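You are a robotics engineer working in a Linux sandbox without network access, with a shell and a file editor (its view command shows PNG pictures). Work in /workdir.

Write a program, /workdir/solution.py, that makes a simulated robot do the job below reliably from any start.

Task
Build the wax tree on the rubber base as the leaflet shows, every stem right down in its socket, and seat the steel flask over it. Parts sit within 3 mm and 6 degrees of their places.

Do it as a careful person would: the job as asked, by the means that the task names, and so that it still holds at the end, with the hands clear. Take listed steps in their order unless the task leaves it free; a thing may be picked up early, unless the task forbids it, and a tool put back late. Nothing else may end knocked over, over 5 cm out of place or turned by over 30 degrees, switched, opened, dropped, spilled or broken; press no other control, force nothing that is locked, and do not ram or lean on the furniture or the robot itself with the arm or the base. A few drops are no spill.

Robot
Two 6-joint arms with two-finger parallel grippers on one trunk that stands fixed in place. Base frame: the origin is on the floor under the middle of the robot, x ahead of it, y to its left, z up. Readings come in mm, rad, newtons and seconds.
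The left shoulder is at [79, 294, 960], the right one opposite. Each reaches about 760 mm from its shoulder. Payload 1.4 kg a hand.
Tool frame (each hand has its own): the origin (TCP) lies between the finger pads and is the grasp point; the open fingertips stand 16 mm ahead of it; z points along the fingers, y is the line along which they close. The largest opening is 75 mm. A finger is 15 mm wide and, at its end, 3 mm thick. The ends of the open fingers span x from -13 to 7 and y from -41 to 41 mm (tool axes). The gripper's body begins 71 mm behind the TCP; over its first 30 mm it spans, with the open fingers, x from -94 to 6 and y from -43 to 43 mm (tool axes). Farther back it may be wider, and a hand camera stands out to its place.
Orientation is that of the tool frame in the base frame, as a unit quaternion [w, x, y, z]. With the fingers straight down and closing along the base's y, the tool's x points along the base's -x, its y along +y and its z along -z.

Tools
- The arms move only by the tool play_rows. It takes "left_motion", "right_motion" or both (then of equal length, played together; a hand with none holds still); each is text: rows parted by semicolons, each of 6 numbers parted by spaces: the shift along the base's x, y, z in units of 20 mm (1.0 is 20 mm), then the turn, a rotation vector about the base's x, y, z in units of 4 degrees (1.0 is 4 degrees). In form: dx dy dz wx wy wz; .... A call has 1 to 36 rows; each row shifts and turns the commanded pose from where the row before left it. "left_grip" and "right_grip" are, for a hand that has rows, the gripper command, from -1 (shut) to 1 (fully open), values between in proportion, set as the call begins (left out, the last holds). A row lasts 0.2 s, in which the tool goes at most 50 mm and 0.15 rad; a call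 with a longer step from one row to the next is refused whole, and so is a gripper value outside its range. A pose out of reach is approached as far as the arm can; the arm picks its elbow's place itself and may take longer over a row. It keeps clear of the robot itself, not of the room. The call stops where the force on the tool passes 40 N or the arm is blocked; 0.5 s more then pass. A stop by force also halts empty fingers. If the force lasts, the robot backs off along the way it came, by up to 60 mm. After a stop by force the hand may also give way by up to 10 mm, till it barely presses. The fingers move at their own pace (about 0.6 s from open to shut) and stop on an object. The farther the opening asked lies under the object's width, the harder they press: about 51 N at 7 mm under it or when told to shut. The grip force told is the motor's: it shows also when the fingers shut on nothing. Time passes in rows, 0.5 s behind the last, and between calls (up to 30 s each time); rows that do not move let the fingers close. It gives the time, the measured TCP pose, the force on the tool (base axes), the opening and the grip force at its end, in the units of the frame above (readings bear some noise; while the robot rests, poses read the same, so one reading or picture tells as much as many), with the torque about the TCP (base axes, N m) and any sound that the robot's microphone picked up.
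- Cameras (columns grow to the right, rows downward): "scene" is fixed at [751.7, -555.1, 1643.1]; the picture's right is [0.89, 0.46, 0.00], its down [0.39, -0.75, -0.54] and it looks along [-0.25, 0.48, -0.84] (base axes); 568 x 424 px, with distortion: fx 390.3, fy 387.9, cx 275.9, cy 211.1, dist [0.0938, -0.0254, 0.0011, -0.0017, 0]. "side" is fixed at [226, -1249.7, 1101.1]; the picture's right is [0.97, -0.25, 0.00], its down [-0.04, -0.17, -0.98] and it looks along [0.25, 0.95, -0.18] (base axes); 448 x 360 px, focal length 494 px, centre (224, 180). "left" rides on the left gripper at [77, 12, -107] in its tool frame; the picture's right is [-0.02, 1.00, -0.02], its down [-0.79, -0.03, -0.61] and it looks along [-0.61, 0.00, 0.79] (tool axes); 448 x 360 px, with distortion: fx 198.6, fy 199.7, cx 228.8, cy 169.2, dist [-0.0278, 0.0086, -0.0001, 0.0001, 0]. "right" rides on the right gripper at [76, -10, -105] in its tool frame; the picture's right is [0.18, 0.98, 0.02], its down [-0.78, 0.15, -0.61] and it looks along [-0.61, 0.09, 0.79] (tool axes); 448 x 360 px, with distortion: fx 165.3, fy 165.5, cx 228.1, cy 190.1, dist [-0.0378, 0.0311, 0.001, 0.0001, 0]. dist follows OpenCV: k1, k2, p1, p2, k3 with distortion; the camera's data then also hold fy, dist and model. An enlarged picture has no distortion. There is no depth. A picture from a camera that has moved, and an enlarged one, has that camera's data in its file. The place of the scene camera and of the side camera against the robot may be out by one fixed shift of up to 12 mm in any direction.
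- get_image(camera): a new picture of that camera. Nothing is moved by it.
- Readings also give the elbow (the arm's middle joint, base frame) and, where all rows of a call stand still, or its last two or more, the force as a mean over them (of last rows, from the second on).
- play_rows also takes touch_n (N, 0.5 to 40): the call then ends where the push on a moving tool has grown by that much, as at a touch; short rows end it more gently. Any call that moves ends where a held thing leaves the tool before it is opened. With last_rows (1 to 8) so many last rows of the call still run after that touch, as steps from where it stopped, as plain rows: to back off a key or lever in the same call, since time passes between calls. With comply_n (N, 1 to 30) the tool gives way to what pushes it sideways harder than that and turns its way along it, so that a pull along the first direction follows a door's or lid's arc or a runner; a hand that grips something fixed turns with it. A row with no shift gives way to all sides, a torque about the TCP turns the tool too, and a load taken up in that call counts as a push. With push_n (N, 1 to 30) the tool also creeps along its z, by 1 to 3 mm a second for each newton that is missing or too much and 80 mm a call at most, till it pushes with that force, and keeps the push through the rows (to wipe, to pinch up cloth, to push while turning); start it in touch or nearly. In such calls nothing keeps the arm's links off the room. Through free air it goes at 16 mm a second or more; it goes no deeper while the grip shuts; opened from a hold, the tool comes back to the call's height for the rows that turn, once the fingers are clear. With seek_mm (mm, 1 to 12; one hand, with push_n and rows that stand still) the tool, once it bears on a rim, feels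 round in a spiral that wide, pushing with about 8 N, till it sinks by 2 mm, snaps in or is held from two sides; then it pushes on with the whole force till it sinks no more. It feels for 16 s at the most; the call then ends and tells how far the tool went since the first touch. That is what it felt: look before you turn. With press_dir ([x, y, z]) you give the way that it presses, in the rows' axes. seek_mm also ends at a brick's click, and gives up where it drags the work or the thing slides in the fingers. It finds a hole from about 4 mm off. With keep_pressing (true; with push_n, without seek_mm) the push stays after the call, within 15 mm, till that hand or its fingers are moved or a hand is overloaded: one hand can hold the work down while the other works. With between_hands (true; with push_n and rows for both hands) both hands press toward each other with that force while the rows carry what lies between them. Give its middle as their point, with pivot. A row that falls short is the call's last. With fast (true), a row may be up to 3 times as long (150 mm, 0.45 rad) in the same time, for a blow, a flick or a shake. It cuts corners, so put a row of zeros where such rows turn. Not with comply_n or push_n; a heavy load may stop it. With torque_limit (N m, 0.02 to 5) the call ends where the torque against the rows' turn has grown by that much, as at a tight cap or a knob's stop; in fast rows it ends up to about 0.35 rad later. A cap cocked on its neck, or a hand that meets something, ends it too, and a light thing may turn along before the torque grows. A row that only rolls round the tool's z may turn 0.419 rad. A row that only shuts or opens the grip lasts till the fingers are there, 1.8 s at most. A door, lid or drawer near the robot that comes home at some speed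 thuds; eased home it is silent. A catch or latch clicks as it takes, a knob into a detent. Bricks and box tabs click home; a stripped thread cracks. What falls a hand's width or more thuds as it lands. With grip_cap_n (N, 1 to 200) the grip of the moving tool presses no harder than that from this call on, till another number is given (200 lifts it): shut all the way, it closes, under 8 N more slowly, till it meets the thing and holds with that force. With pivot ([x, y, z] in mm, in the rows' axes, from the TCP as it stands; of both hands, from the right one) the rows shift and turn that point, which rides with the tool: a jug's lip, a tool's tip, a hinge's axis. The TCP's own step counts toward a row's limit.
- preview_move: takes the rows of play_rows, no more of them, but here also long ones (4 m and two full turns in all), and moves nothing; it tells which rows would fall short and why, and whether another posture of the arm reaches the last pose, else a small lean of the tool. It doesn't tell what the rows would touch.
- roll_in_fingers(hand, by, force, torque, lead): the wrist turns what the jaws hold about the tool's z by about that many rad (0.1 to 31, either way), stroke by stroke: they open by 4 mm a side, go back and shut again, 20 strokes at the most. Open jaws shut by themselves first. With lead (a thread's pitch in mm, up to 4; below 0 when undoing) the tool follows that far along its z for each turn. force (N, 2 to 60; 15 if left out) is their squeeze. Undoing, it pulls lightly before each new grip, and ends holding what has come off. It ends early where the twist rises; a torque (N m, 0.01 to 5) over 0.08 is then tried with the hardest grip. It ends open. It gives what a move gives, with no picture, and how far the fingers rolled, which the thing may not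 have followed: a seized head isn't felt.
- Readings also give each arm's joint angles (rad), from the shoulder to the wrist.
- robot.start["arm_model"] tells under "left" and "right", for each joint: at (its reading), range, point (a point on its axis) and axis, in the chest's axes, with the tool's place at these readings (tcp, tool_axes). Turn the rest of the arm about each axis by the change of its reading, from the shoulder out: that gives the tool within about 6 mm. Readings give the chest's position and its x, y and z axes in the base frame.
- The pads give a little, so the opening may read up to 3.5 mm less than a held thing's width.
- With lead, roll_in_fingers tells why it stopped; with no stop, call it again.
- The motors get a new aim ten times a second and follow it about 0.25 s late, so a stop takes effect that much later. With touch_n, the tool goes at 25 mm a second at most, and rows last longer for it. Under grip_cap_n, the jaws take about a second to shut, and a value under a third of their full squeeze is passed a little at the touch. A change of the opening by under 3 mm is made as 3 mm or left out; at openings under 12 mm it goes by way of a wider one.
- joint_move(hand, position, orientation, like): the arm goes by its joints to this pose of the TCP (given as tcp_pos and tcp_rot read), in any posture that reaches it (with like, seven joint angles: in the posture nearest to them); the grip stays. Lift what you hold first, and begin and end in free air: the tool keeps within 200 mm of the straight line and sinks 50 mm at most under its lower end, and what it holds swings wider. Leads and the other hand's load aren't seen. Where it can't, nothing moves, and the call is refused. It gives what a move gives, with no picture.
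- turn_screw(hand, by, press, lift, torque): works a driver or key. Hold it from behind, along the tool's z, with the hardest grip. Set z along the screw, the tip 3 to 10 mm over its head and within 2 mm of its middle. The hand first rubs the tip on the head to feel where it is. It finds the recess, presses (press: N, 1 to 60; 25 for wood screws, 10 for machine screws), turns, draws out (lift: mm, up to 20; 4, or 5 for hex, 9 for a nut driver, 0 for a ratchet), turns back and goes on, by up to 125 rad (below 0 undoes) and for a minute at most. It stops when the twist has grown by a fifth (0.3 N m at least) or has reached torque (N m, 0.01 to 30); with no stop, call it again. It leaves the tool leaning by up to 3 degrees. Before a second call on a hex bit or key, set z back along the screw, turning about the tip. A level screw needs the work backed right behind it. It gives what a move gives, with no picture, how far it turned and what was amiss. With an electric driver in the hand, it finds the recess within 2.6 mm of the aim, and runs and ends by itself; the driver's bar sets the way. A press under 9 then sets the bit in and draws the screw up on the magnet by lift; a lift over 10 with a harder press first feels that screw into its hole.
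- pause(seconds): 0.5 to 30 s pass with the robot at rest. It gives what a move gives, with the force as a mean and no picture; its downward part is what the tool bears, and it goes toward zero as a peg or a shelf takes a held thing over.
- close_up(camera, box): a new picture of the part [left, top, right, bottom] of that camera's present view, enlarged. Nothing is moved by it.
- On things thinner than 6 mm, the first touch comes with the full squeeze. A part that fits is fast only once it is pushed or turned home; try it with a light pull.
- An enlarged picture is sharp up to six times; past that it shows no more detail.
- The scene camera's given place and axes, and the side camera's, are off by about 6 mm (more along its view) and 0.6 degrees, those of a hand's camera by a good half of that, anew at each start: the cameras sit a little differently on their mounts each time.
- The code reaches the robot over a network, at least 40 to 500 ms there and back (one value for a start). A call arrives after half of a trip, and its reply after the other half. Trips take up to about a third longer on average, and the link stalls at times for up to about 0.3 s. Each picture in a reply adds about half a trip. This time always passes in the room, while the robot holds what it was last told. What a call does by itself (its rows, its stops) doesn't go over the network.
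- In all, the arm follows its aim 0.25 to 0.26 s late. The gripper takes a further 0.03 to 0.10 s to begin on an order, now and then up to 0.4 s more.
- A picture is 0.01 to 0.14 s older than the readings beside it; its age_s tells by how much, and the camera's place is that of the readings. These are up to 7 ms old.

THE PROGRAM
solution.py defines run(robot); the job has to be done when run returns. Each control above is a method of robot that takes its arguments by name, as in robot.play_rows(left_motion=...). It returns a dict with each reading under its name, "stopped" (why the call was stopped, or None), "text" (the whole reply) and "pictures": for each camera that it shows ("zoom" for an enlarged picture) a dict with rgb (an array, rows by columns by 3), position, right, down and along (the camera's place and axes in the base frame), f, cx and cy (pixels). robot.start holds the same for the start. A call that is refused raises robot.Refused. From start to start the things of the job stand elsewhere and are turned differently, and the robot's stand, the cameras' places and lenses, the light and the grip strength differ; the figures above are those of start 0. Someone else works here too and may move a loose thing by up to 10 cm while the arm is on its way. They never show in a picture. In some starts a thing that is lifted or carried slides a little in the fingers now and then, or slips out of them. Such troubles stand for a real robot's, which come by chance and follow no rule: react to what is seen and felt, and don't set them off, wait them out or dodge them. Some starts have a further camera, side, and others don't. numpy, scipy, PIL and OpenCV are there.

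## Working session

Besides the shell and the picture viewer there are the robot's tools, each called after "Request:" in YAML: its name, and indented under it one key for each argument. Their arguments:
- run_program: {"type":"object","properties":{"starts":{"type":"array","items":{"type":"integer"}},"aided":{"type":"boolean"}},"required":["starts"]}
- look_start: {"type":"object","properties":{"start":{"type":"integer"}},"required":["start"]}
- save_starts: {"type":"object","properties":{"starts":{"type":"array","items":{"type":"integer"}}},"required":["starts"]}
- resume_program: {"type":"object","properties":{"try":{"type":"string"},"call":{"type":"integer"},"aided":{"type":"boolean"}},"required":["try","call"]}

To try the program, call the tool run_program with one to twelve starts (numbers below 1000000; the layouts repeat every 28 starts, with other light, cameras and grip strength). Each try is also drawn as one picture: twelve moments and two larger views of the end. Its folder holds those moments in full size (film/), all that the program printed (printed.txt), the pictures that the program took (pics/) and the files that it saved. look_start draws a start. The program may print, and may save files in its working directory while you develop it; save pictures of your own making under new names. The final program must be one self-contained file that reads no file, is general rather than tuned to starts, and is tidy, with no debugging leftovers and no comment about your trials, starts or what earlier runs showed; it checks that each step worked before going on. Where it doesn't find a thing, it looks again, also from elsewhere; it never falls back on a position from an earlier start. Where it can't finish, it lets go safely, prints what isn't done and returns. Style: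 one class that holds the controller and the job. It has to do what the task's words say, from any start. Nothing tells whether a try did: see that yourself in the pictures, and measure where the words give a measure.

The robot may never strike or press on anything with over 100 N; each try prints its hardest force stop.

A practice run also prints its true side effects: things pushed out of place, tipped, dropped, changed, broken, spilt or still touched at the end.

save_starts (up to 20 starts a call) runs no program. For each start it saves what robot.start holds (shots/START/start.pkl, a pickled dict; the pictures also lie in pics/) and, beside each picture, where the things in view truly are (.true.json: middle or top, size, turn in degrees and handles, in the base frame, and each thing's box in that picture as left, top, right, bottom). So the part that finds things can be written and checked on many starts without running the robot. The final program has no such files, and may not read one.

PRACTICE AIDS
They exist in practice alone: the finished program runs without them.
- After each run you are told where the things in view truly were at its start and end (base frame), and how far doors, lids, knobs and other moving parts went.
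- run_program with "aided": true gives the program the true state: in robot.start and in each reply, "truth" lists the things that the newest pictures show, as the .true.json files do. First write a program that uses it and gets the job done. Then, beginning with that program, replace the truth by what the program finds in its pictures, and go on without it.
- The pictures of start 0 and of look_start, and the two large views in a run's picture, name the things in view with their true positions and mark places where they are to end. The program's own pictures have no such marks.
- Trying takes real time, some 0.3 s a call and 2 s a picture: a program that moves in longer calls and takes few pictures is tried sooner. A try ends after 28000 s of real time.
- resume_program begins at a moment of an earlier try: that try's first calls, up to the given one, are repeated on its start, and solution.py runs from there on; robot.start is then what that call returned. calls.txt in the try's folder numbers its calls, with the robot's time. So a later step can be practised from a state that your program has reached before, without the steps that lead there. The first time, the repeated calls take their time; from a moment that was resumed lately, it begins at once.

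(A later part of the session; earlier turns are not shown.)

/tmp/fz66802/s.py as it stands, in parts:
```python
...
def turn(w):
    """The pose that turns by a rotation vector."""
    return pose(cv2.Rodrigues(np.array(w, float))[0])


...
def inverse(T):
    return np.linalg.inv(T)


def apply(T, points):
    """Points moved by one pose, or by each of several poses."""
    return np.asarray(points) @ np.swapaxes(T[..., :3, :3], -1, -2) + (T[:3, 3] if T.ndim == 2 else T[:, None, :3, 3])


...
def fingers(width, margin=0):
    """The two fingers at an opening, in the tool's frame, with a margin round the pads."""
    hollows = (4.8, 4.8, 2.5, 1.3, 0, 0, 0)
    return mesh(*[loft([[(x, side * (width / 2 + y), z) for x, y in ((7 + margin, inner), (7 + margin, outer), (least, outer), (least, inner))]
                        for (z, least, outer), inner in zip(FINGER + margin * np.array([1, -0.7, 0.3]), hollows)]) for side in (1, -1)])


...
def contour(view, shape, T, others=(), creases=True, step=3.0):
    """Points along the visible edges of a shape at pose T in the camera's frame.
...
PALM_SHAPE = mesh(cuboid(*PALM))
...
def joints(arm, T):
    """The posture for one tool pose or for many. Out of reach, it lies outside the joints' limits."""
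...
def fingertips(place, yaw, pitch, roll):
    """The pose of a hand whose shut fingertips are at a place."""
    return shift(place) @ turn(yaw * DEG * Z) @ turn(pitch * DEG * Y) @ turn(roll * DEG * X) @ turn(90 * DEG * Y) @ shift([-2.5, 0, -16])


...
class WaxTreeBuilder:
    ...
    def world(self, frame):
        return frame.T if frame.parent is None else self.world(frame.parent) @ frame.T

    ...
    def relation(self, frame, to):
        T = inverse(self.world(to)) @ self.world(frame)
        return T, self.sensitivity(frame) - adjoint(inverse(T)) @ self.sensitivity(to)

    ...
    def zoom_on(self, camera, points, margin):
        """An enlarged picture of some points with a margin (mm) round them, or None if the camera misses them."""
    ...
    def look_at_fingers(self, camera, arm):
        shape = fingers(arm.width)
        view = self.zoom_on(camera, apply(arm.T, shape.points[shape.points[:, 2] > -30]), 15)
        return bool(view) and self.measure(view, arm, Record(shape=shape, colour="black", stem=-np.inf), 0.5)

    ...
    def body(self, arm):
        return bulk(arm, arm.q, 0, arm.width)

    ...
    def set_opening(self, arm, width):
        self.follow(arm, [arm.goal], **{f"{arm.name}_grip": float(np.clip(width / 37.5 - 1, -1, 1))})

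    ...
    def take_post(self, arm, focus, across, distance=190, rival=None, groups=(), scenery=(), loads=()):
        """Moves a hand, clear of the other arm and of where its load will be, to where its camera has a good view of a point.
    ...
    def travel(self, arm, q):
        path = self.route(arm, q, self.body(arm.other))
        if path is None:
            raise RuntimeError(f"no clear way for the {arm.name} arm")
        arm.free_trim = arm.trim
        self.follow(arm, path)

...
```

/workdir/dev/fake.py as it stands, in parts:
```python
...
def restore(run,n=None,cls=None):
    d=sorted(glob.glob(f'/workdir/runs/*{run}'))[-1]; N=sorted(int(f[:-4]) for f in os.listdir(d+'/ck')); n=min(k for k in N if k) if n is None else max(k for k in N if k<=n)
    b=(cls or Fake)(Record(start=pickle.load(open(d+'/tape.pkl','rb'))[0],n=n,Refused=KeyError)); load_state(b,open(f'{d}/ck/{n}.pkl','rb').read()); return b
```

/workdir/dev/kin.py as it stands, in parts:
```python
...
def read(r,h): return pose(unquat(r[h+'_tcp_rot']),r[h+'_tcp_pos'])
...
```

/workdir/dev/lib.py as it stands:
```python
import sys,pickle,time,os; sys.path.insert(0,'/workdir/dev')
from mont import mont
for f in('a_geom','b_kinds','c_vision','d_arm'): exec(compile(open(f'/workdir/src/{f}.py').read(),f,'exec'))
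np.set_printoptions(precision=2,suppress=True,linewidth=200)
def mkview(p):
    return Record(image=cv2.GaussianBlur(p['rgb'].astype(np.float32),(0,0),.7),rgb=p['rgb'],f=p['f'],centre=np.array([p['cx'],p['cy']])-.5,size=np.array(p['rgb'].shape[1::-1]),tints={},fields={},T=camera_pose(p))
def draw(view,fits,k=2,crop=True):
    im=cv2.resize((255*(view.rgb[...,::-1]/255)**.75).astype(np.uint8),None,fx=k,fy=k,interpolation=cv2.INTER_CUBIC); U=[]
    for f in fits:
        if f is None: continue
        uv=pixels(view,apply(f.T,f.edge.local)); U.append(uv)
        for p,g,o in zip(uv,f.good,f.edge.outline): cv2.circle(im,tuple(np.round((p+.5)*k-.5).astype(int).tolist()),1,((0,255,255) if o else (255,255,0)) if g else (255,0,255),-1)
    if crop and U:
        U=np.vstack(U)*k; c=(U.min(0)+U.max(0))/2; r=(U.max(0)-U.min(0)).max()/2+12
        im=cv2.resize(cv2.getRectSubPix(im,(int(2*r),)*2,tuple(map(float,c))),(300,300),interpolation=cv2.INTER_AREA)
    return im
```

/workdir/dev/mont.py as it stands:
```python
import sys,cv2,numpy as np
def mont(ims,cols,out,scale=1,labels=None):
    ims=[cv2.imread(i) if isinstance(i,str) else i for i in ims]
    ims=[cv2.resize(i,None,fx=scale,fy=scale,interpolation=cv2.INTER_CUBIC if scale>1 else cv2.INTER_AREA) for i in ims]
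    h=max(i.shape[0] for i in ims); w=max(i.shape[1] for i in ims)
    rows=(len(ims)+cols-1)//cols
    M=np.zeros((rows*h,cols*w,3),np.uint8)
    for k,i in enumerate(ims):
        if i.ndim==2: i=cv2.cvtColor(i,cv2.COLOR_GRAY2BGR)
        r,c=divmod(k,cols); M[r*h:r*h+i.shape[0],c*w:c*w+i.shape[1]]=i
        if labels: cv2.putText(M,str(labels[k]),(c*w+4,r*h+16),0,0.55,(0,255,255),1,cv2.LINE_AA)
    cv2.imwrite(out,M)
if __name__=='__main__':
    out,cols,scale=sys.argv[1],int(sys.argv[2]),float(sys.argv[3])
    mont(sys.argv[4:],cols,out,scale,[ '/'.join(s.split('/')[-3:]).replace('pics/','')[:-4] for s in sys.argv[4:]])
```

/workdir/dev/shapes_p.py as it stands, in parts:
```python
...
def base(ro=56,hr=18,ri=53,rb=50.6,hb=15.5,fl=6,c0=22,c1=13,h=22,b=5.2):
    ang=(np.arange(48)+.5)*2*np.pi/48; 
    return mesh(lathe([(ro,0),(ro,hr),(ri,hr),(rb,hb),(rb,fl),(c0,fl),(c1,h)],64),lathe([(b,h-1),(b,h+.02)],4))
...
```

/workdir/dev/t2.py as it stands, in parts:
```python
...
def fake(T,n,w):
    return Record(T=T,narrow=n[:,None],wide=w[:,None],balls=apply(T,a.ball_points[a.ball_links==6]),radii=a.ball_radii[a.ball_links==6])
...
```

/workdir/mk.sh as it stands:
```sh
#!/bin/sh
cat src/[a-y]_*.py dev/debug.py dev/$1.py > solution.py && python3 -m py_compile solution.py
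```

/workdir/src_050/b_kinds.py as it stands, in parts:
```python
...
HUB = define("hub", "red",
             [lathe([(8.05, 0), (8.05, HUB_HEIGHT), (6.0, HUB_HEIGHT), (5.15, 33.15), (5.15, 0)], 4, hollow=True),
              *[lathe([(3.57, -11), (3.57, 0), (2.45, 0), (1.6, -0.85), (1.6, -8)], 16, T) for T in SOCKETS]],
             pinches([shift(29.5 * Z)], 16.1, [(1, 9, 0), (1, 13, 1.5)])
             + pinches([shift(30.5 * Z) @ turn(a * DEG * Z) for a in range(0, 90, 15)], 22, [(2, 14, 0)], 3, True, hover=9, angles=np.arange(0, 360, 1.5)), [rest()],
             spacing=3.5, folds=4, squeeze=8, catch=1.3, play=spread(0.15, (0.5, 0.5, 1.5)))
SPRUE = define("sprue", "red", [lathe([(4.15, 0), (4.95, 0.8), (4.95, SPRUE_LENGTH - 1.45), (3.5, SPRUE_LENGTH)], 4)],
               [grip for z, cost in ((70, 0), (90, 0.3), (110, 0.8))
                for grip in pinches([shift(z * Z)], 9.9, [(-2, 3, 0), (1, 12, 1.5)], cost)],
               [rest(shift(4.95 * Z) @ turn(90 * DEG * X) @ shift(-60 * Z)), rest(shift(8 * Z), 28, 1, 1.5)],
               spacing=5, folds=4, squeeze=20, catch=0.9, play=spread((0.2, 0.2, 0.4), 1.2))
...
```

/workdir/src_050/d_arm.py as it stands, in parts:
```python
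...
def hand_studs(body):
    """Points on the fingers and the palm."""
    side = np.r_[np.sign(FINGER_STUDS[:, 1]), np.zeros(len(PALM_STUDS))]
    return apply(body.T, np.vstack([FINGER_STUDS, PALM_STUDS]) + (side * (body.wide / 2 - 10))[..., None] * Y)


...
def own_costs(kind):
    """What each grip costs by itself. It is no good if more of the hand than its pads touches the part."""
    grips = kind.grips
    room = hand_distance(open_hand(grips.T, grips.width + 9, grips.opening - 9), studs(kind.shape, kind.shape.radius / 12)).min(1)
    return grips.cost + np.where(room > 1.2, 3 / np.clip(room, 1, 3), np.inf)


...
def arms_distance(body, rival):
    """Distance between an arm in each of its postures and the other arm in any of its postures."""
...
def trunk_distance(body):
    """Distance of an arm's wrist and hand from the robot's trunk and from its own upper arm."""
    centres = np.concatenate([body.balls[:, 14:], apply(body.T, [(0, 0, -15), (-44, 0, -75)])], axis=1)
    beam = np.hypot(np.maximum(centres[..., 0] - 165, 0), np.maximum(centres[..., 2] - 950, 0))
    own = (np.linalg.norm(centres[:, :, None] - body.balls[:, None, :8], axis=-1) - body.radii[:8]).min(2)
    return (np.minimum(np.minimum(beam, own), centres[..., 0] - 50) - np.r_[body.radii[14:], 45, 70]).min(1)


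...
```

View /workdir/v/a.png

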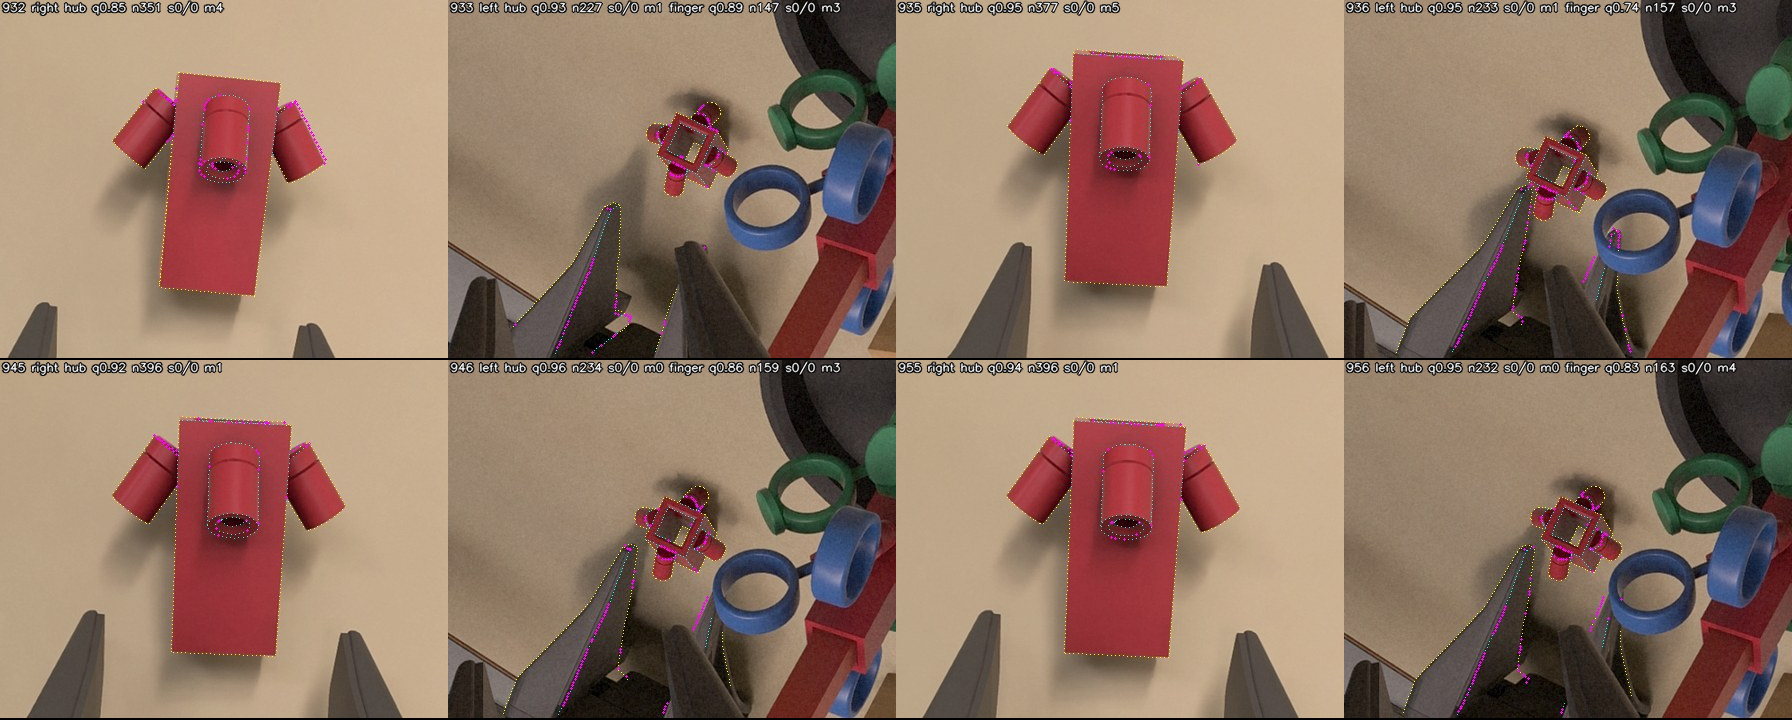

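```bash
cd /workdir && export OMP_NUM_THREADS=1 OPENBLAS_NUM_THREADS=1; sed -n 1,30p src/d_arm.py | cut -c1-160; sed -n 125,182p src/d_arm.py | cut -c1-160; cat > /tmp/q1.py <<'E'
exec(open('/workdir/dev/fake.py').read())
for n in (946,1140):
    b=restore('050_start105',n); a=b.arms[1]; body=b.body(a)
    print(a.T[:3].round(2),'\nq',a.q,'goal',a.goal,'bench',b.bench.T[2,3].round(),'base',b.base.T[:3,3])
    h=hand_studs(body)[0]; i=np.argsort(h[:,2])[:3]; print(h[i].round(), 'balls',np.c_[body.balls[0],body.radii].round()[::3].tolist(),'trunk',trunk_distance(body), 'other',arms_distance(body,b.body(a.other)))
E
python3 /tmp/q1.py; ls runs/050_start105/film; ./lg.sh 050_start105 1115 1141 | grep dock
```

```text
# ---------------------------------------------------------------- the arms
# Joints are counted here as: heading, three pitches (down is positive), swing, roll; all 0 with the arm stretched ahead.

AXES = np.array([Z, Y, Y, Y, Z, X])
JOINT_OFFSET = np.array([0.012, 0.015, 0.015, 0.03, 0.03, 0.05])  # how far the joints may be from their readings
JOINT_DRIFT = np.array([0.002, 0.006, 0.006, 0.006, 0.006, 0.006])  # how much that changes over a radian of travel
JOINT_PLAY = np.array([0.003, 0.0015, 0.0015, 0.004, 0.005, 0.006])  # how much of it is new after each move
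STIFFNESS = np.array([80, 80, 80, 10, 10, 10]) * 1000  # N mm for each rad that a joint is off its aim
BALL = mesh(lathe([(0.5, -0.9), (1, -0.35), (1, 0.35), (0.5, 0.9)], 7))
PALM = np.array([(-94, -43, -101), (6, 43, -71)])
PALM_SHAPE = mesh(cuboid(*PALM))
PALM_STUDS = studs(PALM_SHAPE, 22)
FINGER_STUDS = np.vstack([points[(points[:, 2] > low) & (points[:, 2] <= high)] for points, low, high in
                          ((studs(fingers(20), 5), -2, 17), (studs(fingers(20), 10), -30, -2), (studs(fingers(20), 20), -72, -30))])
FINE_STUDS = studs(fingers(20), 3)[studs(fingers(20), 3)[:, 2] > -35]
GRAZE = np.interp(np.r_[FINGER_STUDS[:, 2], PALM_STUDS[:, 2]], (-40, 5), (0, 4))  # fingertips may come nearer to the bench
TRAVEL_PACE = 32.0
STANDOFF = 35.0
OPEN_TO_LEAVE = 13.0
PASSING_COST = 7.0  # of passing a part from hand to hand
RELAY_COST = 38.0  # of setting it down and fetching it anew
RUN_UP = np.array([0.012, 0.014, 0.014, 0.02, 0.02, 0.02])  # travel after which a joint has forgotten how it stood
DETOURS = np.random.default_rng(0).normal(0, RUN_UP, (3000, 6))


def describe_arm(name, start):
    """An arm's link lengths, joint limits and bulk, from the robot's own data."""
    model, moving = start["arm_model"][name], [0, 1, 3, 4, 5, 6]
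    chest = start["chest position"][2] * Z
    points, axes = np.array(model["point"])[moving] + chest, unit(np.array(model["axis"])[moving])
def bulk(arm, q, narrow, wide):
    """The room that an arm takes in each of several postures while its fingers move between two openings."""
    frames = links(arm, np.atleast_2d(q))
    carriers = frames[:, arm.ball_links]
    balls = np.einsum("nkij,kj->nki", carriers[..., :3, :3], arm.ball_points) + carriers[..., :3, 3]
    narrow, wide = (np.broadcast_to(width, len(frames))[:, None] for width in (narrow, wide))
    return Record(T=frames[:, 6], balls=balls, radii=arm.ball_radii, narrow=narrow, wide=wide)


def hand_studs(body):
    """Points on the fingers and the palm."""
    side = np.r_[np.sign(FINGER_STUDS[:, 1]), np.zeros(len(PALM_STUDS))]
    return apply(body.T, np.vstack([FINGER_STUDS, PALM_STUDS]) + (side * (body.wide / 2 - 10))[..., None] * Y)


def box_distance(dx, dy, dz):
    outside = np.sqrt(np.maximum(dx, 0) ** 2 + np.maximum(dy, 0) ** 2 + np.maximum(dz, 0) ** 2)
    return outside + np.minimum(np.maximum(np.maximum(dx, dy), dz), 0)


def hand_distance(body, points, which=slice(None)):
    """Distance of each point from the fingers and the palm, for each posture."""
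    x, y, z = np.moveaxis(apply(inverse(body.T[which]), points), -1, 0)
    y, least, thickness = np.abs(y), np.interp(z, FINGER[:, 0], FINGER[:, 1]), np.interp(z, FINGER[:, 0], FINGER[:, 2])
    finger = box_distance(np.maximum(0.77 * (least - x), x - 7),
                          np.maximum(body.narrow[which] / 2 - y, y - body.wide[which] / 2 - thickness), np.maximum(z - 16, -71 - z))
    return np.minimum(finger, box_distance(*[np.maximum(low - v, v - high) for v, low, high in zip((x, y, z), *PALM)]))


def open_hand(T, width, opening):
    """Hands at poses T whose fingers move between a width and that much more."""
    return Record(T=T, narrow=np.reshape(width, (-1, 1)), wide=np.reshape(width + opening, (-1, 1)))


@functools.lru_cache
def own_costs(kind):
    """What each grip costs by itself. It is no good if more of the hand than its pads touches the part."""
    grips = kind.grips
    room = hand_distance(open_hand(grips.T, grips.width + 9, grips.opening - 9), studs(kind.shape, kind.shape.radius / 12)).min(1)
    return grips.cost + np.where(room > 1.2, 3 / np.clip(room, 1, 3), np.inf)


@functools.cache
def relay_costs(kind):
    """What it costs to set a part down from each grip and to fetch it anew: more if the hand can't lay it down as it should lie."""
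    dive = (kind.rests[0].T @ kind.twins[:, None] @ kind.grips.T)[..., 2, 2].min(0)
    return RELAY_COST * np.interp(dive, (-0.6, -0.3), (1, 2))


def fingertips(place, yaw, pitch, roll):
    """The pose of a hand whose shut fingertips are at a place."""
    return shift(place) @ turn(yaw * DEG * Z) @ turn(pitch * DEG * Y) @ turn(roll * DEG * X) @ turn(90 * DEG * Y) @ shift([-2.5, 0, -16])


def touch(T, cost=0.0, hover=0.0, press=0.0):
    """A way to set shut fingers on a part, told like a grip."""
    return Record(T=T, width=0.0, opening=0.0, cost=cost, rough=True, hover=hover, press=press)

[[  -0.33    0.88   -0.34  358.96]
 [   0.64    0.47    0.61 -124.59]
 [   0.7    -0.02   -0.72  756.5 ]] 
q [ 0.12 -0.6   1.48  1.04  0.7   1.08] goal [ 0.15 -0.57  1.47  1.02  0.7   1.07] bench 730.0 base [354.3   36.67   0.01]
[[ 453. -207.  741.]
 [ 452. -207.  741.]
 [ 436. -216.  742.]] balls [[80.0, -298.0, 960.0, 45.0], [209.0, -281.0, 1049.0, 45.0], [338.0, -265.0, 1144.0, 36.0], [388.0, -259.0, 1046.0, 36.0], [438.0, -253.0, 948.0, 36.0], [430.0, -254.0, 845.0, 36.0], [362.0, -141.0, 911.0, 18.0], [385.0, -176.0, 871.0, 10.0]] trunk [154.06] other [319.44]
[[   0.02    1.      0.01  301.79]
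 [   0.72   -0.02    0.69 -119.42]
 [   0.69   -0.     -0.72  755.94]] 
q [ 0.14 -0.9   2.28  0.04  0.75  1.79] goal [ 0.17 -0.85  2.27  0.02  0.76  1.77] bench 730.0 base [357.2   36.33   0.01]
[[ 343. -237.  742.]
 [ 343. -237.  742.]
 [ 325. -237.  742.]] balls [[80.0, -297.0, 960.0, 45.0], [177.0, -283.0, 1084.0, 45.0], [296.0, -267.0, 1177.0, 36.0], [293.0, -267.0, 1066.0, 36.0], [290.0, -268.0, 956.0, 36.0], [299.0, -266.0, 845.0, 36.0], [294.0, -134.0, 911.0, 18.0], [298.0, -176.0, 871.0, 10.0]] trunk [65.29] other [345.27]
00_0s.png
01_44s.png
02_97s.png
03_262s.png
04_418s.png
05_658s.png
06_959s.png
07_1187s.png
08_1469s.png
09_1907s.png
10_2356s.png
11_2873s.png
 dock [1122] 0 [0.3 -3.4 -37.6] [1 1 0] F [1 0 1]
 dock [1125] 0.0 [0.7 11.9 -12.8] [-3 -0 2] F [0 -13 26]
 dock [1137] 0 [0.8 -1.1 -37.6] [0 1 -0] F [-1 0 1]
 dock [1140] 0.0 [1.4 8.3 -11.4] [-2 -0 2] F [1 -11 23]
```

```bash
cd /workdir && export OMP_NUM_THREADS=1 OPENBLAS_NUM_THREADS=1; cat > dev/xg.py <<'E'
def main(b):
    L,R=b.arms
    for arm in b.arms:
        b.look_at_fingers(arm.camera,arm); b.set_opening(arm,20); b.look_at_fingers(arm.camera,arm)
    b.set_opening(R,35); b.set_opening(L,75); b.clutter=b.clutter*0; out=[]
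    T=fingertips([430,-100,900],0,46,0)
    if T[2,0]<0: T=T@turn(np.pi*Z)
    b.travel(R,joints(R,T)); b.failures=1
    for d in (230,230,200):
        b.take_post(L,apply(R.T,[-50,0,-60]),R.T[:3,1],d); b.snags.append(b.world(L.camera)[:3,3])
        v=b.zoom_on(L.camera,apply(R.T,[[0,0,16],[-110,0,-60],[-110,0,-150],[20,0,-150]]),15)
        out.append((v.picture|{'view':0},b.relation(R,L.camera)[0],R.width))
        v=b.zoom_on(L.camera,apply(R.T,[[0,0,16],[-100,0,-40],[-100,0,-80],[0,0,-70]]),5)
        out.append((v.picture|{'view':0},b.relation(R,L.camera)[0],R.width))
    pickle.dump(out,open('g.pkl','wb'))
E
./mk.sh xg
```

```text
(no output)
```

Request:
run_program:
  starts: [105]

```text
start 105: the program ran to its end; ended at 8 s after 8 calls; force stops 0; side effects: none; picture: runs/051_start105/film.png
truly, at the start (base frame, mm): rubber sprue base middle [473.0, 59.0, 743.0], turned -34.0 degrees; square wax sprue middle [476.0, -87.0, 800.0], turned -115.0 degrees; wax sprue hub middle [478.0, 256.0, 749.0], turned 155.0 degrees; signet ring pattern middle [425.0, 201.0, 736.0], turned -84.0 degrees; signet ring pattern middle [515.0, 478.0, 736.0], turned 11.0 degrees; signet ring pattern middle [269.0, 104.0, 736.0], turned 148.0 degrees; signet ring pattern middle [479.0, 307.0, 736.0], turned 100.0 degrees; wax sprue hub middle [302.0, -194.0, 749.0], turned 109.0 degrees; wide band pattern middle [308.0, 361.0, 757.0], turned -177.0 degrees; wide band pattern middle [372.0, 337.0, 757.0], turned 104.0 degrees; wide band pattern middle [357.0, 379.0, 757.0], turned -85.0 degrees; wide band pattern middle [338.0, 278.0, 757.0], turned 155.0 degrees; wax sprue hub middle [351.0, -116.0, 749.0], turned -131.0 degrees; solitaire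 pattern middle [354.0, 237.0, 757.0], turned -9.0 degrees; solitaire pattern middle [323.0, 319.0, 757.0], turned -126.0 degrees; solitaire pattern middle [387.0, 296.0, 757.0], turned 6.0 degrees
truly, at the end (base frame, mm): rubber sprue base middle [473.0, 59.0, 743.0], turned -34.0 degrees; square wax sprue middle [476.0, -87.0, 800.0], turned -115.0 degrees; wax sprue hub middle [478.0, 256.0, 749.0], turned 155.0 degrees; signet ring pattern middle [425.0, 201.0, 736.0], turned -84.0 degrees; signet ring pattern middle [515.0, 478.0, 736.0], turned 11.0 degrees; signet ring pattern middle [269.0, 104.0, 736.0], turned 148.0 degrees; signet ring pattern middle [479.0, 307.0, 736.0], turned 100.0 degrees; wax sprue hub middle [302.0, -194.0, 749.0], turned 109.0 degrees; wide band pattern middle [308.0, 361.0, 757.0], turned -177.0 degrees; wide band pattern middle [372.0, 337.0, 757.0], turned 104.0 degrees; wide band pattern middle [357.0, 379.0, 757.0], turned -85.0 degrees; wide band pattern middle [338.0, 278.0, 757.0], turned 155.0 degrees; wax sprue hub middle [351.0, -116.0, 749.0], turned -131.0 degrees; solitaire pattern middle [354.0, 237.0, 757.0], turned -9.0 degrees; solitaire pattern middle [323.0, 319.0, 757.0], turned -126.0 degrees; solitaire pattern middle [387.0, 296.0, 757.0], turned 6.0 degrees
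RuntimeError: the right arm does not reach that far
seated 0 calls 8 time 7 wait 7
```

```bash
cd /workdir && sed -i '/if T\[2,0\]<0/d; s/\[430,-100,900\],0,46,0/[400,-110,900],0,80,0/' dev/xg.py && ./mk.sh xg
```

```text
(no output)
```

Request:
run_program:
  starts: [105]

```text
start 105: the program ran to its end; ended at 26 s after 18 calls; force stops 0; side effects: none; picture: runs/052_start105/film.png
truly, at the start (base frame, mm): rubber sprue base middle [473.0, 59.0, 743.0], turned -34.0 degrees; square wax sprue middle [476.0, -87.0, 800.0], turned -115.0 degrees; wax sprue hub middle [478.0, 256.0, 749.0], turned 155.0 degrees; signet ring pattern middle [425.0, 201.0, 736.0], turned -84.0 degrees; signet ring pattern middle [515.0, 478.0, 736.0], turned 11.0 degrees; signet ring pattern middle [269.0, 104.0, 736.0], turned 148.0 degrees; signet ring pattern middle [479.0, 307.0, 736.0], turned 100.0 degrees; wax sprue hub middle [302.0, -194.0, 749.0], turned 109.0 degrees; wide band pattern middle [308.0, 361.0, 757.0], turned -177.0 degrees; wide band pattern middle [372.0, 337.0, 757.0], turned 104.0 degrees; wide band pattern middle [357.0, 379.0, 757.0], turned -85.0 degrees; wide band pattern middle [338.0, 278.0, 757.0], turned 155.0 degrees; wax sprue hub middle [351.0, -116.0, 749.0], turned -131.0 degrees; solitaire pattern middle [354.0, 237.0, 757.0], turned -9.0 degrees; solitaire pattern middle [323.0, 319.0, 757.0], turned -126.0 degrees; solitaire pattern middle [387.0, 296.0, 757.0], turned 6.0 degrees
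truly, at the end (base frame, mm): rubber sprue base middle [473.0, 59.0, 743.0], turned -34.0 degrees; square wax sprue middle [476.0, -87.0, 800.0], turned -115.0 degrees; wax sprue hub middle [478.0, 256.0, 749.0], turned 155.0 degrees; signet ring pattern middle [425.0, 201.0, 736.0], turned -84.0 degrees; signet ring pattern middle [515.0, 478.0, 736.0], turned 11.0 degrees; signet ring pattern middle [269.0, 104.0, 736.0], turned 148.0 degrees; signet ring pattern middle [479.0, 307.0, 736.0], turned 100.0 degrees; wax sprue hub middle [302.0, -194.0, 749.0], turned 109.0 degrees; wide band pattern middle [308.0, 361.0, 757.0], turned -177.0 degrees; wide band pattern middle [372.0, 337.0, 757.0], turned 104.0 degrees; wide band pattern middle [357.0, 379.0, 757.0], turned -85.0 degrees; wide band pattern middle [338.0, 278.0, 757.0], turned 155.0 degrees; wax sprue hub middle [351.0, -116.0, 749.0], turned -131.0 degrees; solitaire pattern middle [354.0, 237.0, 757.0], turned -9.0 degrees; solitaire pattern middle [323.0, 319.0, 757.0], turned -126.0 degrees; solitaire pattern middle [387.0, 296.0, 757.0], turned 6.0 degrees
seated 0 calls 18 time 20 wait 19
```

```bash
cd /workdir && cat > /tmp/q2.py <<'E'
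exec(open('/workdir/dev/lib.py').read())
ims=[]
for p,T,w in pickle.load(open('runs/052_start105/g.pkl','rb'))[::2]:
    v=mkview(p); im=cv2.resize((255*(p['rgb'][...,::-1]/255)**.55).astype(np.uint8),None,fx=1.4,fy=1.4,interpolation=cv2.INTER_CUBIC)
    for sh,c in ((fingers(w),(0,255,255)),(PALM_SHAPE,(0,0,255))):
        for u in contour(v,sh,T,step=5).uv: cv2.circle(im,tuple(np.round((u+.5)*1.4-.5).astype(int).tolist()),1,c,-1)
    ims.append(im[:498]); print(inverse(T)[:3,3].round())
cv2.imwrite('v/a.png',np.hstack(ims))
E
python3 /tmp/q2.py
```

```text
[ -3. 263. -62.]
[-92. 286. -60.]
[  88.  314. -108.]
```

View /workdir/v/a.png

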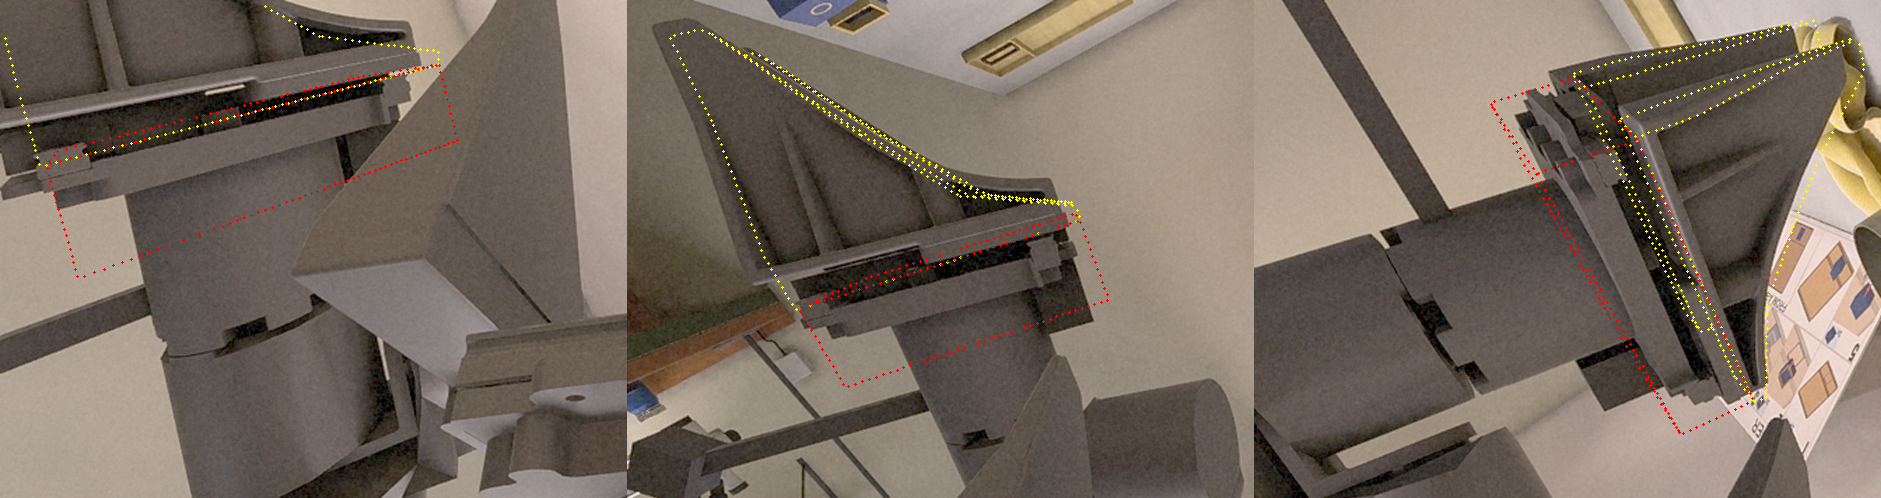

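```bash
cd /workdir && export OMP_NUM_THREADS=1 OPENBLAS_NUM_THREADS=1; sed -n 200,260p src/d_arm.py | cut -c1-180; sed -n 128,166p src/b_kinds.py | cut -c1-160; python3 - <<'E'
exec(open('/workdir/dev/lib.py').read())
for r in HUB.falls: print(r.T[2].round(2), round(np.degrees(np.arcsin(r.T[2,2]))))
for r in SPRUE.falls: print('sprue',r.T[2].round(2))
g=HUB.grips; c=own_costs(HUB); print(len(c),np.isfinite(c).sum(),np.isfinite(c[~g.rough]).sum())
E
grep -h "PICK hub" runs/0[3-5]*/log.txt | grep -v "16.1 \[ *-\?0\.[0-7]* " | awk '{$3="";$4="";$5="";print}' | cut -c1-60 | sort | uniq -c | sort -rn | head; grep -l "PICK hub.*22.0" runs/0*/log.txt
```

```text
# Ways to set shut fingertips before one side of a ring that stands in the rack, so as to swivel it on its stem.
PRODS = table([touch(fingertips([x, -9, 0], *angles)) for x, *angles in itertools.product((-10, 10), (60, 90, 120), (25, 40, 55, 75), range(-90, 91, 45))])


def passing_costs(giver, kind, held, width, opening):
    """What it costs the other hand, for each twin of each grip, to take over a part that a hand holds like this."""
    tools = (held @ kind.twins[:, None] @ kind.grips.T).reshape(-1, 4, 4)
    cost = np.resize(np.where(kind.grips.hover > 0, np.inf, own_costs(kind)), len(tools))
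    cost += np.interp(tools[:, 2, 2], (-0.85, -0.5, 0.5), (4, 0, 0), np.inf, np.inf)  # the wrists can't turn the hands to face each other
    points = [FINE_STUDS + np.sign(FINE_STUDS) * Y * (span / 2 - 10) for span in (width, width + opening)]
    points = np.vstack(points + [hand_studs(open_hand(np.eye(4), width, 0))[0]])
    margins = np.interp(points[:, 2], (-50, -30), (16, 0))
    for back, stride, weight in ((0, 9, 0), (0, 1, 12), (12, 1, 4)):
        live = np.isfinite(cost)
        poses = tools[live] @ shift(-back * Z)
        taker = open_hand(poses, *[np.resize(span, len(live))[live] for span in (kind.grips.width, kind.grips.opening)])
        room = (hand_distance(taker, points[::stride]) - margins[::stride]).min(1)
        for body, owner in ((taker, giver), (open_hand(inverse(poses), width, opening), giver.other)):
            carried = owner.ball_links == 6
            room = np.minimum(room, (hand_distance(body, owner.ball_points[carried]) - owner.ball_radii[carried] - 6).min(1))
        cost[live] += np.where(room > 2, weight / np.clip(room, 1, 10), np.inf)
    return cost.reshape(len(kind.twins), -1)


@functools.cache
def passing_table(giver, kind, k):
    return passing_costs(giver, kind, inverse(kind.grips.T[k]), kind.grips.width[k], min(kind.grips.opening[k], OPEN_TO_LEAVE)).min(0)


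def onward_costs(arm, kind, taking, fitting):
    """What it costs to seat a part from each grip of a hand, given both hands' fitting costs. Grips that are cheap to take may pass it on."""
    onward = fitting[arm].copy()
    for k in np.argsort(taking)[:80 * (kind in TIERS)]:
        if taking[k] + PASSING_COST + 4 + fitting[arm.other].min() < (taking + onward).min():
            onward[k] = min(onward[k], PASSING_COST + (passing_table(arm, kind, k) + fitting[arm.other]).min())
    return onward


def arm_distance(body, points):
    """Distance of the arm's links and of its camera from the nearest of some points, for each posture."""
    return (KDTree(points).query(body.balls, distance_upper_bound=120)[0] - body.radii).min(1)


def arms_distance(body, rival):
    """Distance between an arm in each of its postures and the other arm in any of its postures."""
    guard = body.radii + np.where(np.arange(len(body.radii)) < 17, 38, 6)
    centres, radii = rival.balls.reshape(-1, 3), np.tile(guard, len(rival.balls))
    between_balls = np.linalg.norm(body.balls[:, :, None] - centres, axis=-1) - (body.radii + guard)[:, None] / 2
    from_hand = KDTree(hand_studs(rival).reshape(-1, 3)).query(body.balls, distance_upper_bound=150)[0] - guard
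    return np.minimum((np.minimum(between_balls.min(1), hand_distance(body, centres)) - radii).min(1), from_hand.min(1))


def trunk_distance(body):
    """Distance of an arm's wrist and hand from the robot's trunk and from its own upper arm."""
    centres = np.concatenate([body.balls[:, 14:], apply(body.T, [(0, 0, -15), (-44, 0, -75)])], axis=1)
    beam = np.hypot(np.maximum(centres[..., 0] - 165, 0), np.maximum(centres[..., 2] - 950, 0))
    own = (np.linalg.norm(centres[:, :, None] - body.balls[:, None, :8], axis=-1) - body.radii[:8]).min(2)
    return (np.minimum(np.minimum(beam, own), centres[..., 0] - 50) - np.r_[body.radii[14:], 45, 70]).min(1)


               pinches(wall(49, 140), 2, [(-1, 5, 0)]) + pinches(wall(47.7, 142), 4, [(2, 2, 5)]) + pinches(wall(47, 148), 6, [(1.5, -2, 0)], rough=True, angles
               spacing=10, folds=24, squeeze=200, catch=2, flips=[shift(150 * Z) @ turn(np.pi * X)])
TIERS = (SIGNET, BAND, SOLITAIRE)
PARTS = (BASE, FLASK, SPRUE) + 3 * (HUB,) + 4 * TIERS


def make_seat(kind, parent, T, depth, clear=0.0):
    """A part's place on another. It goes in by depth, and is clear of the tree when lifted by clear."""
    return Record(kind=kind, parent=parent, T=T, depth=depth, clear=max(clear, depth))


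@functools.cache
def sprue_seat(base):
    return make_seat(SPRUE, base, shift((BASE_HEIGHT - SPRUE_DEPTH) * Z), SPRUE_DEPTH)


@functools.cache
def hub_seat(sprue, tier):
    height = SPRUE_DEPTH + tier * HUB_HEIGHT
    return make_seat(HUB, sprue, shift(height * Z), SPRUE_LENGTH - height)


@functools.cache
def ring_seats(hub, kind):
    return [make_seat(kind, hub, T @ shift(-kind.tip - SOCKET_DEPTH * Z), SOCKET_DEPTH) for T in SOCKETS]


@functools.cache
def flask_seat(base):
    return make_seat(FLASK, base, shift(DISH_HEIGHT * Z), 14, 132)


def cheapest(kind, grips, costs):
    """The best of a kind's grips in a table of costs by twin and grip."""
    twin, k = np.unravel_index(costs.argmin(), costs.shape)
    return Record(**{key: column[k] for key, column in vars(grips).items()} | {"T": kind.twins[twin] @ grips.T[k]})


@functools.lru_cache
[-0.7   0.7  -0.12 22.35] -7
[ 0.    0.91 -0.41 28.17] -24
[0. 0. 1. 7.] 90
[-0.  0. -1. 41.] -90
sprue [ 0.    1.    0.   11.95]
1512 1095 49
     17 PICK hub    right 16.1 [-0.9 -0. -0.3 28.7 0. 23.1] pitch 46
     16 PICK hub    right 22.0 [ 0.9 -0. -0.4 -25.9 -0. 26.4] pitch 
      2 PICK hub    left 16.1 [-0.8 0. -0.6 22.4 -0. 27. ] pitch 40
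      2 PICK hub    755.] left 16.1 [-0.8 0. -0.6 22.4 -0. 27. ] pit
      2 PICK hub    753.] left 16.1 [-0.8 0. -0.6 23.6 -0. 28. ] pit
      1 PICK hub    right 22.0 [-1. 0. 0.3 31.2 0. 5.3] pitch 81
      1 PICK hub    right 22.0 [-1. -0. 0.1 32.4 0. 11.6] pitch 75
      1 PICK hub    right 22.0 [-0.9 0. 0.5 28. 0. -1.9] pitch 66
      1 PICK hub    right 22.0 [-0.9 0. 0.4 29.5 0. 0.9] pitch 72
      1 PICK hub    right 22.0 [-0.9 -0. 0.3 30.8 0. 3.8] pitch 79
runs/038_start66/log.txt
runs/038_start70/log.txt
runs/049_start99/log.txt
runs/050_start105/log.txt
runs/050_start93/log.txt
runs/050_start94/log.txt
```

```bash
cd /workdir && for r in 038_start66 038_start70 049_start99 050_start94; do echo == $r; grep -h "PICK hub\|SET hub\|INSERT hub\|ASIDE hub\|TROUBLE.*hub" runs/$r/log.txt | cut -c1-90 | sed 's/  */ /g' | head -12; done; grep -h "PICK hub\|SET hub\|INSERT hub\|ASIDE hub\|TROUBLE.*hub\|closed" runs/050_start93/log.txt | sed 's/  */ /g' | tail -14
```

```text
== 038_start66
PICK hub [ 361. -197. 763.] left 16.1 [-0.6 0. -0.8 19. 0. 30.4] pitch 50
INSERT hub left [ 0. -0. 1.]
PICK hub [ 386. -329. 761.] right 16.1 [-0.5 0. -0.9 15. 0. 33.2] pitch 60
TROUBLE [620] the hub is not where it was
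PICK hub [ 337. -388. 761.] right 16.1 [-0.3 0. -0.9 10.6 0. 35.3] pitch 70
INSERT hub right [ 0.01 -0.01 1. ]
PICK hub [701. 7. 761.] left 22.0 [-0.8 0. -0.6 27.1 0. 31.3] pitch 34
SET hub [505. 10. 743.97] left
PICK hub [506. 8. 761.] left 16.1 [-0.5 0. -0.9 15. 0. 33.2] pitch 60
INSERT hub left [-0. 0. 1.]
== 038_start70
PICK hub [ 434. -160. 751.] left 16.1 [-0.6 0. -0.8 19. 0. 30.4] pitch 50
TROUBLE [216] the hub is not where it was
PICK hub [ 257. -166. 752.] left 16.1 [-0.6 0. -0.8 19. -0. 30.4] pitch 50
INSERT hub left [ 0. -0.01 1. ]
PICK hub [ 503. -114. 752.] left 16.1 [-0.8 0. -0.6 22.4 -0. 27. ] pitch 40
INSERT hub left [ 0.01 -0. 1. ]
PICK hub [ 309. -134. 750.] right 22.0 [-1. 0. 0.3 31. -0. 4.6] pitch 79
ASIDE hub 1.2742853132012892
TROUBLE [1126] a hub was missing
PICK hub [452. -79. 746.] right 22.0 [-1. 0. 0.3 31.2 0. 5.3] pitch 81
ASIDE hub 1.430859012145266
TROUBLE [1159] a hub was missing
== 049_start99
PICK hub [ 408. -298. 748.] right 16.1 [-0.6 0. -0.8 20. 0. 31.6] pitch 50
INSERT hub right [-0. 0.01 1. ]
PICK hub [ 287. -139. 749.] right 16.1 [ 0.6 0. -0.8 -18. -0. 31.6] pitch 50
INSERT hub right [-0. -0. 1.]
PICK hub [199. -87. 749.] right 22.0 [ 0.8 -0. -0.6 -22.2 0. 32.6] pitch 37
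TROUBLE [863] the right hand does not get round the hub
PICK hub [199. -86. 749.] right 22.0 [ 0.5 0. -0.9 -11.8 -0. 41.2] pitch 63
TROUBLE [882] the hub is not where it was
SET hub [490. -90. 731.33] right
TROUBLE [891] the hub is not where it was
SET hub [490. -90. 731.32] right
PICK hub [486. -93. 748.] right 16.1 [-0.5 0. -0.9 15.8 0. 34.5] pitch 60
== 050_start94
PICK hub [ 358. -194. 763.] left 16.1 [-0.6 0. -0.8 20. 0. 31.6] pitch 50
TROUBLE [219] the hub is not where it was
PICK hub [ 412. -199. 761.] left 16.1 [-0.8 0. -0.6 23.6 0. 28. ] pitch 40
INSERT hub left [-0. 0.01 1. ]
PICK hub [ 384. -326. 758.] right 16.1 [-0.5 0. -0.9 15.8 0. 34.5] pitch 60
INSERT hub right [ 0. -0. 1.]
PICK hub [698. 8. 756.] left 22.0 [-0.8 -0. -0.6 26.2 0. 32.6] pitch 37
SET hub [505. 40. 739.21] left
PICK hub [502. 39. 756.] left 16.1 [-0.5 0. -0.9 15.8 0. 34.5] pitch 60
INSERT hub left [0.01 0.01 1. ]
 closed 15.8 8.1
SET hub [410.01 -50.01 749.76] right
PICK hub [415. -63. 743.] right 22.0 [ 0.9 -0. -0.4 -25.9 -0. 26.4] pitch 40
 closed 15.8 9.2
SET hub [410.01 -50.01 749.75] right
PICK hub [415. -64. 743.] right 22.0 [ 0.9 -0. -0.4 -25.9 -0. 26.4] pitch 40
 closed 15.5 10.8
SET hub [410.01 -50.01 749.74] right
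PICK hub [416. -63. 743.] right 22.0 [ 0.9 -0. -0.4 -25.9 -0. 26.4] pitch 40
 closed 15.8 7.8
SET hub [410. -50.01 749.73] right
PICK hub [414. -64. 743.] right 22.0 [ 0.9 -0. -0.4 -25.9 -0. 26.4] pitch 40
 closed 15.8 9.4
ASIDE hub 3.0612872458030504
```

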